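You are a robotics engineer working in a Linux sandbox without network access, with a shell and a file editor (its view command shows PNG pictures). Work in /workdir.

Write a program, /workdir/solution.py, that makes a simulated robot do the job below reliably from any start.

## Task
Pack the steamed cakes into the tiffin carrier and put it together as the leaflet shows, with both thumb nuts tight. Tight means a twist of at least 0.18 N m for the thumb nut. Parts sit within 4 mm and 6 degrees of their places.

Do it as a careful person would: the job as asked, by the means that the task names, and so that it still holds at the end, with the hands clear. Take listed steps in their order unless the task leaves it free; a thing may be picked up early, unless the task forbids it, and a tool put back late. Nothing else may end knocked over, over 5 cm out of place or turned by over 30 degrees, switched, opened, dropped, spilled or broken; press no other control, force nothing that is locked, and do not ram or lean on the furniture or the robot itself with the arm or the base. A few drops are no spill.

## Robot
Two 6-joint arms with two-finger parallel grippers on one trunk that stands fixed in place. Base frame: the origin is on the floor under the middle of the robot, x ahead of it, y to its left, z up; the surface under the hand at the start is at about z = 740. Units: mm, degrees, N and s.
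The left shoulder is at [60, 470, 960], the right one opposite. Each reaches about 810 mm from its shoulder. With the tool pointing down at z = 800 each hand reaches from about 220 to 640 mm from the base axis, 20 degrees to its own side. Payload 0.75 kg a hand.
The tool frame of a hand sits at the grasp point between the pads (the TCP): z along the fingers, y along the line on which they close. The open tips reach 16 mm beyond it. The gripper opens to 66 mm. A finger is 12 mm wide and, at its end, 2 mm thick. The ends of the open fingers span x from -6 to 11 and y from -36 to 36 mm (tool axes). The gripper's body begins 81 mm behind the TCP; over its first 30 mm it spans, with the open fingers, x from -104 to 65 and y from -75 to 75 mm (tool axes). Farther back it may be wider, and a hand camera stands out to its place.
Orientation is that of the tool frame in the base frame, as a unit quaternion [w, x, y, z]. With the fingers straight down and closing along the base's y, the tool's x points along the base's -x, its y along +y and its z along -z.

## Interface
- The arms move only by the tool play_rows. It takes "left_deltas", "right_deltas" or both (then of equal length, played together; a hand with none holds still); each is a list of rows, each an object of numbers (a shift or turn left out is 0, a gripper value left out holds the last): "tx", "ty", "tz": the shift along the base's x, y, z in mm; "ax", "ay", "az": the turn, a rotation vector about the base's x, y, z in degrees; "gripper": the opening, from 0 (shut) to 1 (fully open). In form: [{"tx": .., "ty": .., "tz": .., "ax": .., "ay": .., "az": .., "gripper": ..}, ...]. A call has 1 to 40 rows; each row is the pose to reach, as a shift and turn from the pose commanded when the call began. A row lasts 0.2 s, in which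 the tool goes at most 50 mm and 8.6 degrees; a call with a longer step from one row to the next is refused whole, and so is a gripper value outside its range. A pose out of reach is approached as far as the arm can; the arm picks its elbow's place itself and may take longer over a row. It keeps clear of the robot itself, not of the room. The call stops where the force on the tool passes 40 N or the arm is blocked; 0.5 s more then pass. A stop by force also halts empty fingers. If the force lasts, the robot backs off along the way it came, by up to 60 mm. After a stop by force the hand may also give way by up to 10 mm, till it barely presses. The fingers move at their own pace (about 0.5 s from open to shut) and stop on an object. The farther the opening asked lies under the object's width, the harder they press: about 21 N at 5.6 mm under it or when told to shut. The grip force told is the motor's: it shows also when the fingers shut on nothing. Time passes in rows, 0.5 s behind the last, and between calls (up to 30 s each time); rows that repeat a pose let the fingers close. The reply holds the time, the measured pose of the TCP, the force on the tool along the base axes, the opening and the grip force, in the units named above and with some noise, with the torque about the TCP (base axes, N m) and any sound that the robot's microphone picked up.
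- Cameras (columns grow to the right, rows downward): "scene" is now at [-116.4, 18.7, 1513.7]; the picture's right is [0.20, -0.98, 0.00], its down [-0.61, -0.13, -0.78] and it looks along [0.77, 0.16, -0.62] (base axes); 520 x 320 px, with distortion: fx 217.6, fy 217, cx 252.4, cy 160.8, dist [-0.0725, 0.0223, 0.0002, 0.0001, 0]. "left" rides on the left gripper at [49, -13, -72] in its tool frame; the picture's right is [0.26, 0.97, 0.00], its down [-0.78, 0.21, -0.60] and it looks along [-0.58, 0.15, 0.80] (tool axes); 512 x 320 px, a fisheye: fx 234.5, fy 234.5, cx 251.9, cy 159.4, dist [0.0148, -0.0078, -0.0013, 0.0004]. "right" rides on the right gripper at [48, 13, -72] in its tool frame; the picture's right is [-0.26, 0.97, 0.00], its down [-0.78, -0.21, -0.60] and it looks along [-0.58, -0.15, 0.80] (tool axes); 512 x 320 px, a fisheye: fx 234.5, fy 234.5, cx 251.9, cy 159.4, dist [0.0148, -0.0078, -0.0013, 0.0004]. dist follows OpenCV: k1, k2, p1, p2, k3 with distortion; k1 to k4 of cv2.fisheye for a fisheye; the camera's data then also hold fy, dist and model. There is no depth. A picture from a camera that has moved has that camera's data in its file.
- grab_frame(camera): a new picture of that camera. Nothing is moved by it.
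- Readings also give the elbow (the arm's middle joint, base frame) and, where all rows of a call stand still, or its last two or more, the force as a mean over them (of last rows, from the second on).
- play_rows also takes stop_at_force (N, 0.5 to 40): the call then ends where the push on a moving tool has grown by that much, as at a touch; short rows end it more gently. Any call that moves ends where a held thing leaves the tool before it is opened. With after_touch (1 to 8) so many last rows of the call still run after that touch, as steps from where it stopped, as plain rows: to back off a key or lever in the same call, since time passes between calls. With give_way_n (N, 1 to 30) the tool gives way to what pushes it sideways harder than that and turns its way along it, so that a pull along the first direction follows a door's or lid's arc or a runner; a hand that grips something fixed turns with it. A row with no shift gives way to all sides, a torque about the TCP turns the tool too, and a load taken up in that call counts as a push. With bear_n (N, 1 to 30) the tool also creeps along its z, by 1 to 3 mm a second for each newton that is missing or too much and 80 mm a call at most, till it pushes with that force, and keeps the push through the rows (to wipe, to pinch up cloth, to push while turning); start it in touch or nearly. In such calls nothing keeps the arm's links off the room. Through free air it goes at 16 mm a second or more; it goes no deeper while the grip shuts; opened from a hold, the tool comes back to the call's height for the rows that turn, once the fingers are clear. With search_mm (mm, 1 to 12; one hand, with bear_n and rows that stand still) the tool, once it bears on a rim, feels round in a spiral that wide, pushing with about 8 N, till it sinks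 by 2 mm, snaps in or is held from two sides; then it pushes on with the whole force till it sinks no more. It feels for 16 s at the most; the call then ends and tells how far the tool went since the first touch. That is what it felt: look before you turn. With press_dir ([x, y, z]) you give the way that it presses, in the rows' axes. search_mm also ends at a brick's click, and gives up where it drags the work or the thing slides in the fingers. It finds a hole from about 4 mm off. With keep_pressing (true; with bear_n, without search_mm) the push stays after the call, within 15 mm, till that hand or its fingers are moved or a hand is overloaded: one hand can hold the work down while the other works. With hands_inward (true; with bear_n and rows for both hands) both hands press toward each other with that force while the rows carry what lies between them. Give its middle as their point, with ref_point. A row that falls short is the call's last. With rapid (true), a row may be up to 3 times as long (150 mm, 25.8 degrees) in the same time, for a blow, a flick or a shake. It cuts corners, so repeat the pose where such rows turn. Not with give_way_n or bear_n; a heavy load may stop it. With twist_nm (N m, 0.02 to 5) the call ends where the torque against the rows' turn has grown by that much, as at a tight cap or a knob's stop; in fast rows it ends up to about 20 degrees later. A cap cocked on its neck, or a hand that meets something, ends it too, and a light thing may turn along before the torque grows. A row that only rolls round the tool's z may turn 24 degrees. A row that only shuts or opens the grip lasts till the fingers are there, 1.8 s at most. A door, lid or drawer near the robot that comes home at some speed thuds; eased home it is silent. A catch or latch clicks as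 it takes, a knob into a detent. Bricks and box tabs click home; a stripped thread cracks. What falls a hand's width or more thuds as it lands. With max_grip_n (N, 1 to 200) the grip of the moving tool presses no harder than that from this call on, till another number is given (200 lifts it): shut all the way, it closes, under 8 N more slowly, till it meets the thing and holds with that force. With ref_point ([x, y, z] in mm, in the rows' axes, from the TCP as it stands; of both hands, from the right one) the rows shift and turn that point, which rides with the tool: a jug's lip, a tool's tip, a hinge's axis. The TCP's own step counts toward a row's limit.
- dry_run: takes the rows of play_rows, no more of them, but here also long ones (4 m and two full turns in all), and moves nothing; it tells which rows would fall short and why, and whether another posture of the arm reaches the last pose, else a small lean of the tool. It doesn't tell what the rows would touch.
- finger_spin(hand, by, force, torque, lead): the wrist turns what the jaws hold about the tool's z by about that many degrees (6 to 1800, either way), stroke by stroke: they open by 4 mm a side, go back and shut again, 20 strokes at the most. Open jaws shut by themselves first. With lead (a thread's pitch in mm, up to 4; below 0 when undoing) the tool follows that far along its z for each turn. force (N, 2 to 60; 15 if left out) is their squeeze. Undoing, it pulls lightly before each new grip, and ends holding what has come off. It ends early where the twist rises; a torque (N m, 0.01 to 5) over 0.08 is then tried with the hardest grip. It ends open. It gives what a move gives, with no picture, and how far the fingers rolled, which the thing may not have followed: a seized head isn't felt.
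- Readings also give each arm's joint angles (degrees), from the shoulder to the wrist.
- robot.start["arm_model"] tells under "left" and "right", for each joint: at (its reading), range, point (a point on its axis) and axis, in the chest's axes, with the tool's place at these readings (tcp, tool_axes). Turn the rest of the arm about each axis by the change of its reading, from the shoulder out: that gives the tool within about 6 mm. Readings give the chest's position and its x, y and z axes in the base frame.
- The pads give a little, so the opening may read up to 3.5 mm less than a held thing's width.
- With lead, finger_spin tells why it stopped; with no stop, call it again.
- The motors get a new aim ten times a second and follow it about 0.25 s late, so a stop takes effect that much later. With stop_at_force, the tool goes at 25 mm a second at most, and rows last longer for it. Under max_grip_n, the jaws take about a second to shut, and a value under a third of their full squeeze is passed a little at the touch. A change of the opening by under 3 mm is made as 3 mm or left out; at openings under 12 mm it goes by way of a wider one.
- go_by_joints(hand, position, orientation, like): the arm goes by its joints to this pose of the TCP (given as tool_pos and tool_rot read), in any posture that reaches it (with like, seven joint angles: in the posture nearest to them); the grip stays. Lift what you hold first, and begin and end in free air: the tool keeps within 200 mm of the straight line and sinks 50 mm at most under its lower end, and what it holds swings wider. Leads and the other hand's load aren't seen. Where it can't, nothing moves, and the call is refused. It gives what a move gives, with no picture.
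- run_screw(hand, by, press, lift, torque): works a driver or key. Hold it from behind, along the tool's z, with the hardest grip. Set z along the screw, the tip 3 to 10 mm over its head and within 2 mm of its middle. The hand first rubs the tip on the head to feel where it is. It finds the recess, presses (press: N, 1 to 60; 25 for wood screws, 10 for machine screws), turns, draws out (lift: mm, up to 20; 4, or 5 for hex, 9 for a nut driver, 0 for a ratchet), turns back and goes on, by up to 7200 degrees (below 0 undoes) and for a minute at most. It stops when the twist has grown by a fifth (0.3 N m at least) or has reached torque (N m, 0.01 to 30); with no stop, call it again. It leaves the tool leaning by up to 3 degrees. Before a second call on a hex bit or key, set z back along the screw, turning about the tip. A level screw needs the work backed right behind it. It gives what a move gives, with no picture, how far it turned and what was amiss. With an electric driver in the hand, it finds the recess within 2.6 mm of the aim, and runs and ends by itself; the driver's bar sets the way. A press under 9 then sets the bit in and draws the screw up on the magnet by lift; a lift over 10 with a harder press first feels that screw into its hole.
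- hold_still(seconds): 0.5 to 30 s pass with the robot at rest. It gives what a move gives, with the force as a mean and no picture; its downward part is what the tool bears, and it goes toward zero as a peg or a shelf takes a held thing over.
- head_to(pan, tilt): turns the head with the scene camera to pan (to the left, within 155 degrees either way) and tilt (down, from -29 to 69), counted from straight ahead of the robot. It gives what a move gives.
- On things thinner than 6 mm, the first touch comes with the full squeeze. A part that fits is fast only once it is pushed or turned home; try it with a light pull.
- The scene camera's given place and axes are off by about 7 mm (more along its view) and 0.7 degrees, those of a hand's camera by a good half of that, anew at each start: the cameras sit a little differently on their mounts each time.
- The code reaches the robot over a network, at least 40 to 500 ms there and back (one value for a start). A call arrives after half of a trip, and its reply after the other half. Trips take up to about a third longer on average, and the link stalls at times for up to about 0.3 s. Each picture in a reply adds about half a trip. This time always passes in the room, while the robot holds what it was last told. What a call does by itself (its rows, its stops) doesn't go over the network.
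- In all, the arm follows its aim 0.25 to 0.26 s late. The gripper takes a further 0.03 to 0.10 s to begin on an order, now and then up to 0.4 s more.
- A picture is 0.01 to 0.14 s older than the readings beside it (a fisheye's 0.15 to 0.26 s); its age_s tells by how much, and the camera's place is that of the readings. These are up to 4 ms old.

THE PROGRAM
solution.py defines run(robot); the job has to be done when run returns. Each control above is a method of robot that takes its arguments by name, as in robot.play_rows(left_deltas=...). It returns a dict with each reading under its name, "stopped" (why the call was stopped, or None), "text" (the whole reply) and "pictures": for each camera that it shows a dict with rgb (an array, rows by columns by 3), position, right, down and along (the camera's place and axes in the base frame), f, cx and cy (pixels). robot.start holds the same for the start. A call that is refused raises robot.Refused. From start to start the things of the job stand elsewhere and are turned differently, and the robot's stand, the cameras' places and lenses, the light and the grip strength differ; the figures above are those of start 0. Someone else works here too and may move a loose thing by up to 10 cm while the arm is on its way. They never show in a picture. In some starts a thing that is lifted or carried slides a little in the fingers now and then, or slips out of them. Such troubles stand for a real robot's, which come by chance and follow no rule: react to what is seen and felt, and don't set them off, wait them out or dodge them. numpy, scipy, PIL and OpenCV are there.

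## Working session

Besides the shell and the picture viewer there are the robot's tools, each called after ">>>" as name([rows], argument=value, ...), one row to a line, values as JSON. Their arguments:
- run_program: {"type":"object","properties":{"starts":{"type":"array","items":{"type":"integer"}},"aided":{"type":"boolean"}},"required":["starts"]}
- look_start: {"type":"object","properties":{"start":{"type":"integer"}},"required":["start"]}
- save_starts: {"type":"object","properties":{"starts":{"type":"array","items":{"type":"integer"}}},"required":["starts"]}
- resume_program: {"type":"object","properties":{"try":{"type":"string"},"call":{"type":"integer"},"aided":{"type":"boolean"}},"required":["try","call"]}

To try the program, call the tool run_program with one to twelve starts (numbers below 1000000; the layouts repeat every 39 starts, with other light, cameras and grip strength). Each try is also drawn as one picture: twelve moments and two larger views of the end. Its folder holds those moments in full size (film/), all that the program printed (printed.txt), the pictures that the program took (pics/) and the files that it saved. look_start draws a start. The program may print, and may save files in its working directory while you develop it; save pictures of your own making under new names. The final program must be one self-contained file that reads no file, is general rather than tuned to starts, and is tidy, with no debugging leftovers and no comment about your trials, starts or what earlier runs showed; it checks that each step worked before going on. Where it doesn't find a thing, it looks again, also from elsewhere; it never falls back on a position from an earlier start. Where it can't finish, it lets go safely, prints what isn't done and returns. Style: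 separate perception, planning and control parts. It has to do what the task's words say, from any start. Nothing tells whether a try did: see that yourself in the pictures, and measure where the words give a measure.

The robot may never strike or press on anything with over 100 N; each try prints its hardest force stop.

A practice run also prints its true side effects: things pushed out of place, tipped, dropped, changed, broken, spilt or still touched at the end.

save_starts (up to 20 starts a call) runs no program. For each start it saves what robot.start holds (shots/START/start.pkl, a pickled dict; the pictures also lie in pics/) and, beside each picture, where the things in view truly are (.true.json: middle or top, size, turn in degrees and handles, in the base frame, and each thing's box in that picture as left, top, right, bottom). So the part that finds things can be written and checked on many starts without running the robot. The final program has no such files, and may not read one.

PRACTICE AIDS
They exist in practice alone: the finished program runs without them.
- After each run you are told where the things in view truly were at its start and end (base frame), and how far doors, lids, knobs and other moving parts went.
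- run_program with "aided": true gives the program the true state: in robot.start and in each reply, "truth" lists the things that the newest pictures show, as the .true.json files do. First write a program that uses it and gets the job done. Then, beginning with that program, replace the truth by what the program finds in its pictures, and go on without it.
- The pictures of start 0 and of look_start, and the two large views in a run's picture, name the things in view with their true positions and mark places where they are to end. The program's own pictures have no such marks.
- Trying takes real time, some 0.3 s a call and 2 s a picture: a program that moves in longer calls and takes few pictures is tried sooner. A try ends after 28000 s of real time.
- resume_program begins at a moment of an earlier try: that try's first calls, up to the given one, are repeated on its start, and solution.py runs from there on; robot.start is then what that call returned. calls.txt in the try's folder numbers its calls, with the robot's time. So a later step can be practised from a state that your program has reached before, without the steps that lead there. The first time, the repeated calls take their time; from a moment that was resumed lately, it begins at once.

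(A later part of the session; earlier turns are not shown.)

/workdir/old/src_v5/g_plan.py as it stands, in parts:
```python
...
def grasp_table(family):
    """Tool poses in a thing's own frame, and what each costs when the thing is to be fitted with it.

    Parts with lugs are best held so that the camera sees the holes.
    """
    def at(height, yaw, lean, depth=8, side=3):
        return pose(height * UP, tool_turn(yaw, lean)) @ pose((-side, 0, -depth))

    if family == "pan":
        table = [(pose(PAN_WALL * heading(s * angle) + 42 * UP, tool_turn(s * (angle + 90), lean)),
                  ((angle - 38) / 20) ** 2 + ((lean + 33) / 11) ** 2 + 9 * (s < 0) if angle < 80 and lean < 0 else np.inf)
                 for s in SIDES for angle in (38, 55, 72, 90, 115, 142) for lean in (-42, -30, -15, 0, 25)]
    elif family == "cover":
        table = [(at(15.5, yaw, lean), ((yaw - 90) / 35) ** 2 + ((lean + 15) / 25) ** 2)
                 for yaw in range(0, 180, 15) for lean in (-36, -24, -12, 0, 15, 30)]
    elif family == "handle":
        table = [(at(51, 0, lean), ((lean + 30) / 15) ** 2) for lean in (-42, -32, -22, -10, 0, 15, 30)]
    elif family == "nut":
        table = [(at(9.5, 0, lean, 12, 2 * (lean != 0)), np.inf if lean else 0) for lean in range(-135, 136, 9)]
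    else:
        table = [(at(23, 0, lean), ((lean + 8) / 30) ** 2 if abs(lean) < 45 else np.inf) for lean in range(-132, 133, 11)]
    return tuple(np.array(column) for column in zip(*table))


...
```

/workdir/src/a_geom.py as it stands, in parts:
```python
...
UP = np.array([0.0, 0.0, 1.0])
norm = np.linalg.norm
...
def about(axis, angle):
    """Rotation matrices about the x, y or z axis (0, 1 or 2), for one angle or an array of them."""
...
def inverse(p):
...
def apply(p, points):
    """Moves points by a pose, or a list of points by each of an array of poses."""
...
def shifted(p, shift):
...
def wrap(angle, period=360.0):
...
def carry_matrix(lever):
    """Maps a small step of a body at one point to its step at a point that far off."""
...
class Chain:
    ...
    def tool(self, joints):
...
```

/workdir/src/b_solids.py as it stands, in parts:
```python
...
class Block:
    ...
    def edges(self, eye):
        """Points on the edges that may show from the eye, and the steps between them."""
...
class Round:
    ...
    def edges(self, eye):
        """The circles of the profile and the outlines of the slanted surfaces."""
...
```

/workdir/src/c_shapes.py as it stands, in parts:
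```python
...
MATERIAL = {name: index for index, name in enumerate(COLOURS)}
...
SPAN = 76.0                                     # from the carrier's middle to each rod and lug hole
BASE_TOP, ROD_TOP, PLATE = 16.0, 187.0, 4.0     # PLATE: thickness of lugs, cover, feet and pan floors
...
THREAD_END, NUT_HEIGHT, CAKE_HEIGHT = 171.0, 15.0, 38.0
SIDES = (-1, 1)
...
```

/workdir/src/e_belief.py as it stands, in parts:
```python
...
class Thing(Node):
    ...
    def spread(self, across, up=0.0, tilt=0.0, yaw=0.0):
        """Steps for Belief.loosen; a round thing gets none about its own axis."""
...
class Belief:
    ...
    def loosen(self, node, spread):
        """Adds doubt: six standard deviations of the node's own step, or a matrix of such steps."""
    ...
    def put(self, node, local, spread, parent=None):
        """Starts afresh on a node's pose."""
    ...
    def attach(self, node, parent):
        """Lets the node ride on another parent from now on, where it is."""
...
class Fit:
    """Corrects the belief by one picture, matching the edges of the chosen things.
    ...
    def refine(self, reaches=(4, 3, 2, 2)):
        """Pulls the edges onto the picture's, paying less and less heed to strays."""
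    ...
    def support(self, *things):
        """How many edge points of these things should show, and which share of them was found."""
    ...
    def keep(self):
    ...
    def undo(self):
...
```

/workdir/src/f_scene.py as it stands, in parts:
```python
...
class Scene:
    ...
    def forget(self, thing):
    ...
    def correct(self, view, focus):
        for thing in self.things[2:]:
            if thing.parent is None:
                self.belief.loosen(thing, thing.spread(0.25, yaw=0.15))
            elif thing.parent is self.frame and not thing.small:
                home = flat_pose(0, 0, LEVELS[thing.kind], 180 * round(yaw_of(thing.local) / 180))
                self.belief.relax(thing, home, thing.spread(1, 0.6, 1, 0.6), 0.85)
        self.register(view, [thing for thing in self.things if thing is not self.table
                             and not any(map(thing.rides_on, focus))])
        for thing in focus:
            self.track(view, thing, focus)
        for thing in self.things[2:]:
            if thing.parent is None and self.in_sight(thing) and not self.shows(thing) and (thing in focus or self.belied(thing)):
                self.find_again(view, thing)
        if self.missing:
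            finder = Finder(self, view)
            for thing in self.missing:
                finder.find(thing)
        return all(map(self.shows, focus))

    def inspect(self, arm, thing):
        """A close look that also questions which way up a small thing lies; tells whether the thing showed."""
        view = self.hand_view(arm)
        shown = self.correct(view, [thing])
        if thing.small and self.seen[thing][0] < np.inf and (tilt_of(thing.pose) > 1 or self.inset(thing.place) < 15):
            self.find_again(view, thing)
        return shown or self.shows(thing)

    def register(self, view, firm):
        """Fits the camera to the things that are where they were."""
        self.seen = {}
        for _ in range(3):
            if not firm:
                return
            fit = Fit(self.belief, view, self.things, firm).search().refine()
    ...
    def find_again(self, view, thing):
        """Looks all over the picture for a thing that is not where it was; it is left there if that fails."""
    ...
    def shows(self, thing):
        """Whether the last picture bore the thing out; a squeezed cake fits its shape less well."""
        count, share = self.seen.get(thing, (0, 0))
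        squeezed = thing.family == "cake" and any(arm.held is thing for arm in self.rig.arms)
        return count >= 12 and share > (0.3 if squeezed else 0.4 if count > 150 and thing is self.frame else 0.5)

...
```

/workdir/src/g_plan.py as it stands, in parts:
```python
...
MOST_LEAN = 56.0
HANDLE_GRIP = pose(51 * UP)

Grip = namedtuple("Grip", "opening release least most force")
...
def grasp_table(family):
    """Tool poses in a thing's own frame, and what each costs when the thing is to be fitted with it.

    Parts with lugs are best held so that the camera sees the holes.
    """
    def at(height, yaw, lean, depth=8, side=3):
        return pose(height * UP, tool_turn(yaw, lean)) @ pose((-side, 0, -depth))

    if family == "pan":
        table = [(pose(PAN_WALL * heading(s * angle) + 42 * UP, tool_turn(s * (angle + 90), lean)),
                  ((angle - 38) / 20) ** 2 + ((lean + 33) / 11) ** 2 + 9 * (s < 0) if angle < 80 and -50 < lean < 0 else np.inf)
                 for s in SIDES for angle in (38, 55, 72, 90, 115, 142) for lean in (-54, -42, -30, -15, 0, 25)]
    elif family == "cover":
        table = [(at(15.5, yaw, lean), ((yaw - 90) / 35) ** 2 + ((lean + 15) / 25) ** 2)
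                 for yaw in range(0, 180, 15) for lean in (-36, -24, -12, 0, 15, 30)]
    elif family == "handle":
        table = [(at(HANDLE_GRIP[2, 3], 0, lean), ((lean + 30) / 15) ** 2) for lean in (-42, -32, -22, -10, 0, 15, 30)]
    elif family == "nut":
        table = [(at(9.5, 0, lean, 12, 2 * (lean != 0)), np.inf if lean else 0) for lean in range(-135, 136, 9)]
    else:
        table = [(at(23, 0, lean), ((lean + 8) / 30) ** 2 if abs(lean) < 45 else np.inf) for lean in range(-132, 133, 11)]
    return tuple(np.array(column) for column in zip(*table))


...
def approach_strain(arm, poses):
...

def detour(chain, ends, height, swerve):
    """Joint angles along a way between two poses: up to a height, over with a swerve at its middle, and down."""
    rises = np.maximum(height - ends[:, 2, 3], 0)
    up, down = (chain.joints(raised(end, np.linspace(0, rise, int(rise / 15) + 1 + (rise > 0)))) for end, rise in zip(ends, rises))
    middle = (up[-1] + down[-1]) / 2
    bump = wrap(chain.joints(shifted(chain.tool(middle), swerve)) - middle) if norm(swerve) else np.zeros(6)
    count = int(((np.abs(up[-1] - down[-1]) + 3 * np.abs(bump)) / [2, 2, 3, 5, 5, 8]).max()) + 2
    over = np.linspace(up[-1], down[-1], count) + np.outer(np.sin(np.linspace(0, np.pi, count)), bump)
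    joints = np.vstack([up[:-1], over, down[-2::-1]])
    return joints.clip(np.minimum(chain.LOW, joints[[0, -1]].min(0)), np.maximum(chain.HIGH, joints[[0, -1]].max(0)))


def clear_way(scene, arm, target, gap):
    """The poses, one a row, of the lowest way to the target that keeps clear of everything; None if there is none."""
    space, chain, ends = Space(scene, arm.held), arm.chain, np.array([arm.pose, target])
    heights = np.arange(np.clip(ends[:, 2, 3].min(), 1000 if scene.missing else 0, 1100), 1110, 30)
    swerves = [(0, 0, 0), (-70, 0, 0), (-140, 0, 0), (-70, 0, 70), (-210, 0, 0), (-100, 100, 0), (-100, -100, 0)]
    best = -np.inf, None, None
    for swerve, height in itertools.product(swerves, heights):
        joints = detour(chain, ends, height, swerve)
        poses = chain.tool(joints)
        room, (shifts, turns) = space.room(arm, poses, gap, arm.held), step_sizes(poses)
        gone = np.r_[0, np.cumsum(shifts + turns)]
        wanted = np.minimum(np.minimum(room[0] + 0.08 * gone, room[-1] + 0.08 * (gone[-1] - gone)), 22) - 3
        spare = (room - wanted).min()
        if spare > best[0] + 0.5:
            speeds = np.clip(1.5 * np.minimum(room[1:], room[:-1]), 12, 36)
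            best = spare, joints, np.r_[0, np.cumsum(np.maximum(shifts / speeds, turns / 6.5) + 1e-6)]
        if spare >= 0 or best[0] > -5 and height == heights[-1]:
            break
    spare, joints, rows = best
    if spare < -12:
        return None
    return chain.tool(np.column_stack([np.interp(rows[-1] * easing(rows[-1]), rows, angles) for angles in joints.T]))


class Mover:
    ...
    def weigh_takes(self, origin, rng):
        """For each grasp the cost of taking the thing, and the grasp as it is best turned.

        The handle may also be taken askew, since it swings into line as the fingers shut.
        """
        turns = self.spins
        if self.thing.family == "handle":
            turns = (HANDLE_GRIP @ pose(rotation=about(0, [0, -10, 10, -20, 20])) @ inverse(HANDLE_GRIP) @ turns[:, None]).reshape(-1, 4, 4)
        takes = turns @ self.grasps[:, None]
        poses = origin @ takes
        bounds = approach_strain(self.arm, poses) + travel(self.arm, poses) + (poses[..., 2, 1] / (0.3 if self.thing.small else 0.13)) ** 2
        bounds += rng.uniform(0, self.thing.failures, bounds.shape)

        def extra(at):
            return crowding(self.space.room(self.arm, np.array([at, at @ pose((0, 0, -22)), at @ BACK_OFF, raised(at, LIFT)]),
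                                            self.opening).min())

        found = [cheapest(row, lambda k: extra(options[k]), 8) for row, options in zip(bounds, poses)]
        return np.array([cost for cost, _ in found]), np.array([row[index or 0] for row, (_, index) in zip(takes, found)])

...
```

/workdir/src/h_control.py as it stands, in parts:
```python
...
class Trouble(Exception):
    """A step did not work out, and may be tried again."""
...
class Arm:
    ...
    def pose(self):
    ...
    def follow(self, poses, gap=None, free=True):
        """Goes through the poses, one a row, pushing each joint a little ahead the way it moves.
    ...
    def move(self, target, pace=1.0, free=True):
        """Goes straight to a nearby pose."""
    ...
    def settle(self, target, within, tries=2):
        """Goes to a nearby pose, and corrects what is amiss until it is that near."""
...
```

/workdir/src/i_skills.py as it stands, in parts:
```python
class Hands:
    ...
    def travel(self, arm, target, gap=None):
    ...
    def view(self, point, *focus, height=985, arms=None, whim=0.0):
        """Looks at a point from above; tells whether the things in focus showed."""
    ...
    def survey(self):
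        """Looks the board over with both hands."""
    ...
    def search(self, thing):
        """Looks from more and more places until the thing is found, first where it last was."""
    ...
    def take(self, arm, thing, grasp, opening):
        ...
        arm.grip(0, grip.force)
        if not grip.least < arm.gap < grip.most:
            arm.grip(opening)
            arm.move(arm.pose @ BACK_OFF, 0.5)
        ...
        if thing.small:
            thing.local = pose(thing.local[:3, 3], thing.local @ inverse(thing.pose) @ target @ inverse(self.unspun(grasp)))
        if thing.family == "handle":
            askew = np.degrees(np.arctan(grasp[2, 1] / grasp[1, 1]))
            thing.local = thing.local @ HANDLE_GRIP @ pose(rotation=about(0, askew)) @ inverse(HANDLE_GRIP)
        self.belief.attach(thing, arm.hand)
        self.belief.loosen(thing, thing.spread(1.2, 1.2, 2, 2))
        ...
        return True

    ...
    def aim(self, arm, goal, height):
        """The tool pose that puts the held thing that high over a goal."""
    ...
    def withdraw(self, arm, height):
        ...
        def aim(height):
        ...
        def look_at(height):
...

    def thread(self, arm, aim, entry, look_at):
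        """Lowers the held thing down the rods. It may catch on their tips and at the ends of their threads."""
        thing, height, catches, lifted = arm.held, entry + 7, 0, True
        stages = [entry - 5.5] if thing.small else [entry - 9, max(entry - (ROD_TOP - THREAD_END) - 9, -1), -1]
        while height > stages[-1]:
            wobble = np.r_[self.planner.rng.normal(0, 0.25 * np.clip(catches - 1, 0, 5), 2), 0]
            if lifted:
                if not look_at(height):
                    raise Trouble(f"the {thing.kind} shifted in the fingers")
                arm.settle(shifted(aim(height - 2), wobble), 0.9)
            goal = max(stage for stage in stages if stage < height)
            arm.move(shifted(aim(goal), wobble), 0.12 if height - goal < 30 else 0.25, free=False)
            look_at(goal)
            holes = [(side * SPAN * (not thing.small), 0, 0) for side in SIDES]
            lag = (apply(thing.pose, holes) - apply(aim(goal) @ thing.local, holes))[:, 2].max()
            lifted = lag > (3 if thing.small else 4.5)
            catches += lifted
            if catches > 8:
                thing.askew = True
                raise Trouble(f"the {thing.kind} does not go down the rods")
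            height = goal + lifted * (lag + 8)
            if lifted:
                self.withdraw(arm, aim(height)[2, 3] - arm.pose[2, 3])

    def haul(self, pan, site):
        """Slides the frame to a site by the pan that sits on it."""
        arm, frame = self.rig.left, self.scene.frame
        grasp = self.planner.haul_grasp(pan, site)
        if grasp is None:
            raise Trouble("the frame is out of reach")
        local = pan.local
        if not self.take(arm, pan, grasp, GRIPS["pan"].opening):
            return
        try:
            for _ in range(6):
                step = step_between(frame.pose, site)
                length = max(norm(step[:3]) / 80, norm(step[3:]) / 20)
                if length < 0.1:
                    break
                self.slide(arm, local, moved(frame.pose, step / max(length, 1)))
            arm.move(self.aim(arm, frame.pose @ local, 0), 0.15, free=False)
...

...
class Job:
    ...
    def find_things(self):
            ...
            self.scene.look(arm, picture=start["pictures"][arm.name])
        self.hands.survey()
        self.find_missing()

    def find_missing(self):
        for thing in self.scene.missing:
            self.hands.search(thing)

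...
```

View /workdir/v/a.png

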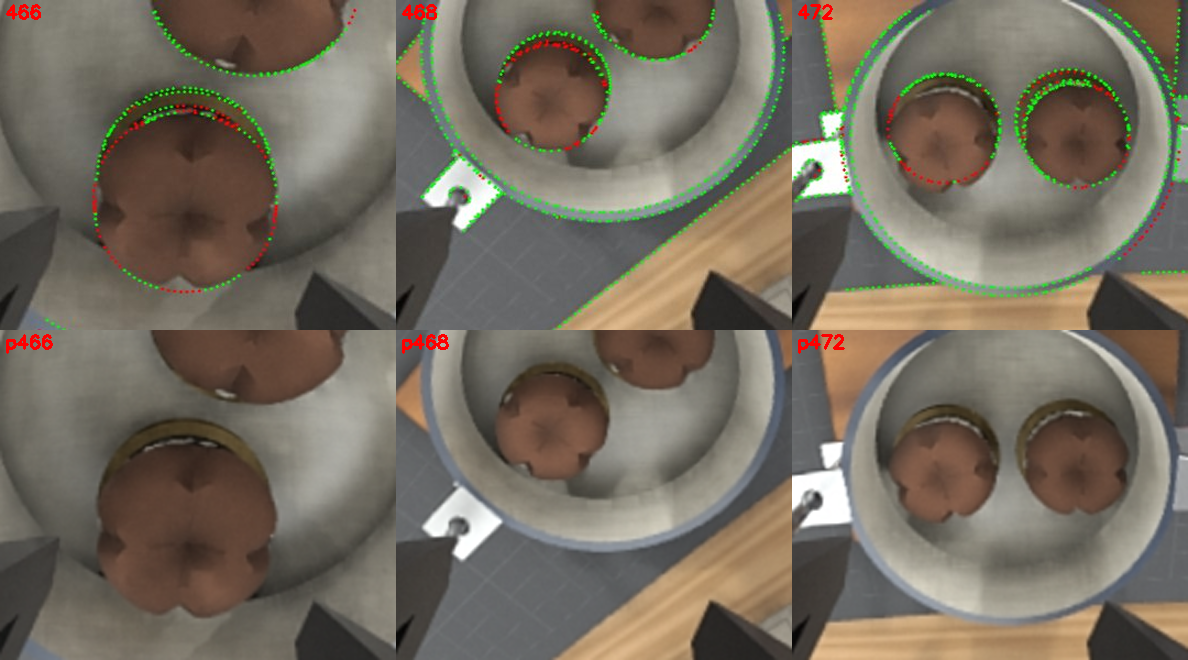

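```bash
cd /workdir; python3 - <<'E'
def sub(p,a,b,n=1):
    s=open(p).read(); assert s.count(a)>=1,(p,a); open(p,'w').write(s.replace(a,b,n))
def between(p,a,b,new):
    s=open(p).read(); i=s.index(a); j=s.index(b,i); open(p,'w').write(s[:i]+new+s[j:])
F,G,H,I='src/f_scene.py','src/g_plan.py','src/h_control.py','src/i_skills.py'
sub(F,'''        """Whether the last picture bore the thing out; a squeezed cake fits its shape less well."""
        count, share = self.seen.get(thing, (0, 0))
        squeezed = thing.family == "cake" and any(arm.held is thing for arm in self.rig.arms)
        return count >= 12 and share > (0.3 if squeezed else 0.4 if count > 150 and thing is self.frame else 0.5)''',
'''        """Whether the last picture bore the thing out; a cake's outline is vague in the fingers and in a pan."""
        count, share = self.seen.get(thing, (0, 0))
        vague = thing.family == "cake" and thing.parent is not None
        return count >= 12 and share > (0.33 if vague else 0.4 if count > 150 and thing is self.frame else 0.5)''')
sub(F,'''            self.find_again(view, thing)
        return shown or self.shows(thing)
''','''            self.find_again(view, thing)
        if thing.family == "nut" and thing.parent is None and abs(thing.pose[2, 2]) > 0.99:
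            self.check_side(view, thing)
        return shown or self.shows(thing)

    def check_side(self, view, nut):
        """Settles which way up a nut stands: upside down, its hole seems off the middle in a slanting view."""
        def hole_edges():
            fit = Fit(self.belief, view, self.things, [nut]).search().refine()
            return fit, fit.good[(fit.edges["material"] == MATERIAL["hole"]).any(1)].sum()

        fit, count = hole_edges()
        fit.undo()
        over = pose(apply(nut.pose, NUT_HEIGHT * UP), about(1, 180 * (nut.pose[2, 2] > 0)))
        self.belief.put(nut, over, nut.spread(3))
        other, other_count = hole_edges()
        if other_count > count + 3 and other.support(nut)[1] > 0.6:
            other.keep()
        else:
            fit.undo()
''')
# planning
sub(G,'+ 9 * (s < 0)','+ 16 * (s < 0)')
between(G,'def detour(','def clear_way','''def detour(chain, ends, height, swerve):
    """Joint angles along a way between two poses: up to a height, over and down, swerving most at its middle."""
    def leg(end):
        rise = max(height - end[2, 3], 0)
        shares = np.linspace(0, 1, int(np.ceil((rise + norm(swerve)) / 15)) + 1)[:, None]
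        return chain.joints(shifted(end, shares * rise * UP + 0.4 * shares ** 3 * swerve))

    up, down = map(leg, ends)
    middle = (up[-1] + down[-1]) / 2
    bump = wrap(chain.joints(shifted(chain.tool(middle), 0.6 * swerve)) - middle) if norm(swerve) else np.zeros(6)
    count = int(((np.abs(up[-1] - down[-1]) + 3 * np.abs(bump)) / [2, 2, 3, 5, 5, 8]).max()) + 2
    over = np.linspace(up[-1], down[-1], count) + np.outer(np.sin(np.linspace(0, np.pi, count)), bump)
    joints = np.vstack([up[:-1], over, down[-2::-1]])
    return joints.clip(np.minimum(chain.LOW, joints[[0, -1]].min(0)), np.maximum(chain.HIGH, joints[[0, -1]].max(0)))


''')
sub(G,"    swerves = [(0, 0, 0), (-70, 0, 0), (-140, 0, 0), (-70, 0, 70), (-210, 0, 0), (-100, 100, 0), (-100, -100, 0)]",
"    swerves = np.array([(0, 0, 0), (-70, 0, 0), (-140, 0, 0), (-70, 0, 70), (-210, 0, 0), (-100, 100, 0), (-100, -100, 0)])")
between(G,'        The handle may also be taken askew','        poses = origin @ takes','''        The handle and a pan may also be taken askew, since they swing into line as the fingers shut.
        A pan has to swing up, so the fingers point into it.
        """
        slants = {"handle": [0, -10, 10, -20, 20], "pan": [0, 12, 24]}.get(self.thing.family, [0])
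        outward = np.where((self.grasps[:, :2, 1] * self.grasps[:, :2, 3]).sum(1) < 0, -1, 1)
        takes = self.spins[:, None] @ self.grasps[:, None, None] @ pose(rotation=about(0, np.outer(outward, slants)))[:, None]
        takes = takes.reshape(len(takes), -1, 4, 4)
''')
sub(G,'''        bounds = approach_strain(self.arm, poses) + travel(self.arm, poses) + (poses[..., 2, 1] / (0.3 if self.thing.small else 0.13)) ** 2
''','''        slanting = (poses[..., 2, 1] / {"pan": 0.05, "handle": 0.13}.get(self.thing.family, 0.3)) ** 2
        bounds = approach_strain(self.arm, poses) + travel(self.arm, poses) + slanting
''')
sub(G,'HANDLE_GRIP = pose(51 * UP)\n','')
sub(G,'at(HANDLE_GRIP[2, 3], 0, lean)','at(51, 0, lean)')
between(I,'        if thing.family == "handle":\n            askew','        self.belief.attach(thing, arm.hand)','''        else:
            slant = np.degrees(np.arctan(grasp[2, 1] / grasp[2, 2]))
            thing.local = thing.local @ grasp @ pose(rotation=about(0, slant)) @ inverse(grasp)
''')
between(I,'    def thread(self','    def haul(','''    def thread(self, arm, aim, entry, look_at):
        """Lowers the held thing down the rods. It may catch on their tips and at the ends of their threads."""
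        thing, height, catches = arm.held, entry + 7, 0
        holes = [(side * SPAN * (not thing.small), 0, 0) for side in SIDES]
        stages = [entry - 5.5] if thing.small else [entry - 9, max(entry - (ROD_TOP - THREAD_END) - 9, -1), -1]
        allowed, afresh = 3 if thing.small else 4.5, True

        def lag():
            """How far the higher hole is over its goal; a catch may have swung a large part in the fingers."""
            self.belief.loosen(thing, carry_matrix(thing.local[:3, 3])[:, 3:] * [0.7, 2, 0.5] * (not thing.small))
            look_at(goal)
            return (apply(thing.pose, holes) - apply(aim(goal) @ thing.local, holes))[:, 2].max()

        while stages:
            goal, wobble = stages[0], np.r_[self.planner.rng.normal(0, 0.25 * np.clip(catches - 1, 0, 4), 2), 0]
            if afresh:
                if not look_at(height):
                    raise Trouble(f"the {thing.kind} shifted in the fingers")
                arm.settle(shifted(aim(height - 2), wobble), 0.9)
            arm.move(shifted(aim(goal), wobble), 0.12 if height - goal < 30 else 0.25, free=False)
            behind = lag()
            if behind > allowed and not thing.small:
                self.jiggle(arm, aim(goal), 2.5 + 0.5 * catches)
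                behind = lag()
            afresh = behind > allowed
            catches += afresh
            if catches > (8 if thing.small else 3):
                thing.askew = True
                raise Trouble(f"the {thing.kind} does not go down the rods")
            height = goal + afresh * (behind + 8)
            if afresh:
                self.withdraw(arm, aim(height)[2, 3] - arm.pose[2, 3])
            else:
                stages = [stage for stage in stages if stage < goal]

    def jiggle(self, arm, at, size):
        """Moves the tool to and fro about a pose, across the carrier and along it, so that a caught part slips in."""
        wave = size * np.array([0, 0.5, 1, 1, 0.5, 0, -0.5, -1, -1, -0.5, 0])
        along, across = self.scene.frame.pose[:3, :2].T
        arm.follow(shifted(at, np.vstack([np.outer(wave, across), np.outer(wave, along)])), free=False)

''')
sub(I,'''        self.hands.survey()
        self.find_missing()
''','''        self.hands.survey()
        self.find_missing()
        frame = self.scene.frame
        if not self.hands.view(frame.place, frame, arms=[self.rig.left]):
            self.scene.forget(frame)
''')
E
grep -n "HANDLE_GRIP" src/*.py dev/fake.py; cat dev/fake.py
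```

```text
# offline test of the planner with a kinematic robot and perfect perception
from lib import *
import lib, traceback
lib.DRAW=False
class Fake:
    class Refused(Exception): pass
    def __init__(s,n):
        s.start=Still(n).start; s.t=0; s.n=0; s.truth=None; s.reply={}
        s.chain={k:Chain(np.add(s.start['chest position'],s.start['arm_model'][k]['point'][1])) for k in('left','right')}
        s.at={k:s.chain[k].tool(np.delete(s.start[k+'_joint angles'],2)) for k in s.chain}; s.gap={k:66 for k in s.chain}
    def answer(s):
        r=dict(stopped=None,time_s=s.t)
        for k in s.chain:
            q=s.chain[k].joints(s.at[k]); q=q+s.arms[k].sag(q+s.arms[k].sag(q)); at=s.chain[k].tool(q); x=Rotation.from_matrix(at[:3,:3]).as_quat()
            r.update({k+'_joint angles':np.insert(q,2,0),k+'_tool_pos':at[:3,3],k+'_tool_rot':[x[3],*x[:3]],k+'_finger_gap':s.gap[k]})
        return r
    def play_rows(s,left_deltas=None,right_deltas=None,**o):
        k='left' if left_deltas else 'right'; rows=left_deltas or right_deltas; a=prev=s.at[k]; s.n+=1
        assert 0<len(rows)<=40
        for r in rows:
            p=moved(a,np.array([r.get(x,0) for x in('tx','ty','tz','ax','ay','az')])); d=step_between(prev,p)
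            roll=norm(d[:3])<1e-6 and abs(abs(unit(d[3:])@p[:3,2])-1)<1e-4
            if norm(d[:3])>50 or norm(d[3:])>(24 if roll else 8.6): raise s.Refused(f'step {d}')
            q=s.chain[k].joints(p)
            if s.chain[k].slack(q).min()<-4: log('    SLACK',k,q)
            prev=p
            if 'gripper' in r: s.gap[k]=r['gripper']*66 or s.width
        s.at[k]=prev; s.t+=.2*len(rows)+.8
        return s.answer()
def setup(n):
    R=Fake(n); job=Job(R); sc=job.scene; used=[]; R.arms={a.name:a for a in job.rig.arms}; R.at={k:a.command(a.aim) for k,a in R.arms.items()}
    for t in sc.stock:
        if t.kind=='table': continue
        x=next(x for x in layout(n) if KIND(x['name'])==t.kind and x['centre'] not in used); used.append(x['centre'])
        c=np.array(x['centre'],float)
        if t.kind=='board': at=flat_pose(c[0],c[1],749,x['yaw'])
        else:
            rot=about(2,x['yaw'])
            if x['tilt']>5 and t.small:
                l=apply(inverse(sc.board.pose),c); k=np.argmax(np.abs(l[:2])-BOARD_HALF); out=sc.board.pose[:3,k]*np.sign(l[k])
                rot=turn(np.cross(UP,out)*x['tilt'])
            at=pose(c,rot)@pose((0,0,-SKINS[t.kind][:,2].max()/2))
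            if x['tilt']<=5: at[2,3]=sc.ground(at[:3,3])
        job.rig.belief.put(t,at,np.zeros(6)); sc.accept(t)
    job.find_things=lambda: job.hands.survey()
    def look(arm,*f,**k): R.t+=.8; sc.seen={t:(100,1) for t in f}; return True
    sc.look=look; sc.inspect=look
    tk=job.hands.take
    def take(arm,thing,*a): g=GRIPS[thing.family]; R.width=(g.least+g.most)/2; return tk(arm,thing,*a)
    job.hands.take=take
    def down(self): self.nut.local=self.seat.local; log('   stroke',self.arm.linkage.joints)
    Nutting.run_down=Nutting.tighten=down
    return R,job
if __name__=='__main__':
    lib.print=lambda *a,**k: __import__('builtins').print(*a,**k) if lib.LOUD or k else None
    args=[a for a in sys.argv[1:] if a!='-v']; lib.LOUD='-v' in sys.argv
    for n in map(int,args) if args else range(39):
        t0=time.time(); R,job=setup(n); HIST.clear()
        try:
            for words,step in job.steps(): log(words); step()
            job.finish(); res='ok'
        except Trouble as e: res=f'FAIL {words}: {e}'
        print(n,res,f'robot {R.t:.0f}s cpu {time.time()-t0:.0f}s',' '.join(HIST),flush=True)
```

```bash
cd /workdir; ls; wc -l src/*.py; cat dev/mk.sh; cat dev/rs.sh; cat dev/lg.sh
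```

```text
dev
old
pics
runs
shots
solution.py
src
start0
v
   173 src/a_geom.py
   120 src/b_solids.py
    81 src/c_shapes.py
   220 src/d_view.py
   233 src/e_belief.py
   338 src/f_scene.py
   460 src/g_plan.py
   144 src/h_control.py
   549 src/i_skills.py
  2318 total
#!/bin/bash
cd /workdir; cat src/*.py "$@" > solution.py
#!/bin/bash
# rs.sh run_dir call [experiment.py] : builds a solution that resumes from a checkpoint
cd /workdir; python3 -c "
import base64,zlib
print('RESUME='+repr(base64.b64encode(zlib.compress(open('runs/$1/ck$2.pkl','rb').read()))))" > /tmp/resume.py
dev/mk.sh dev/debug.py /tmp/resume.py dev/full.py $3
#!/bin/bash
# lg.sh run 'from pattern' lines [skip]
sed -n "/$2/,\$p" /workdir/runs/$1/log.txt | sed 's/ axis \[[^]]*\]//; s/look [0-9.]*s//; s/dyaw/dy/g; s/in hand .* rel/rel/; s/tilt 0\/0 //g; s/  */ /g; s/\[ /[/g' | awk '/^ rel|^ in hand|^ settled/{printf "%s",$0; next} {printf "\n%s",$0}' | tail -n +$((2+${4:-0})) | head -$3 | cut -c1-${W:-230}
```

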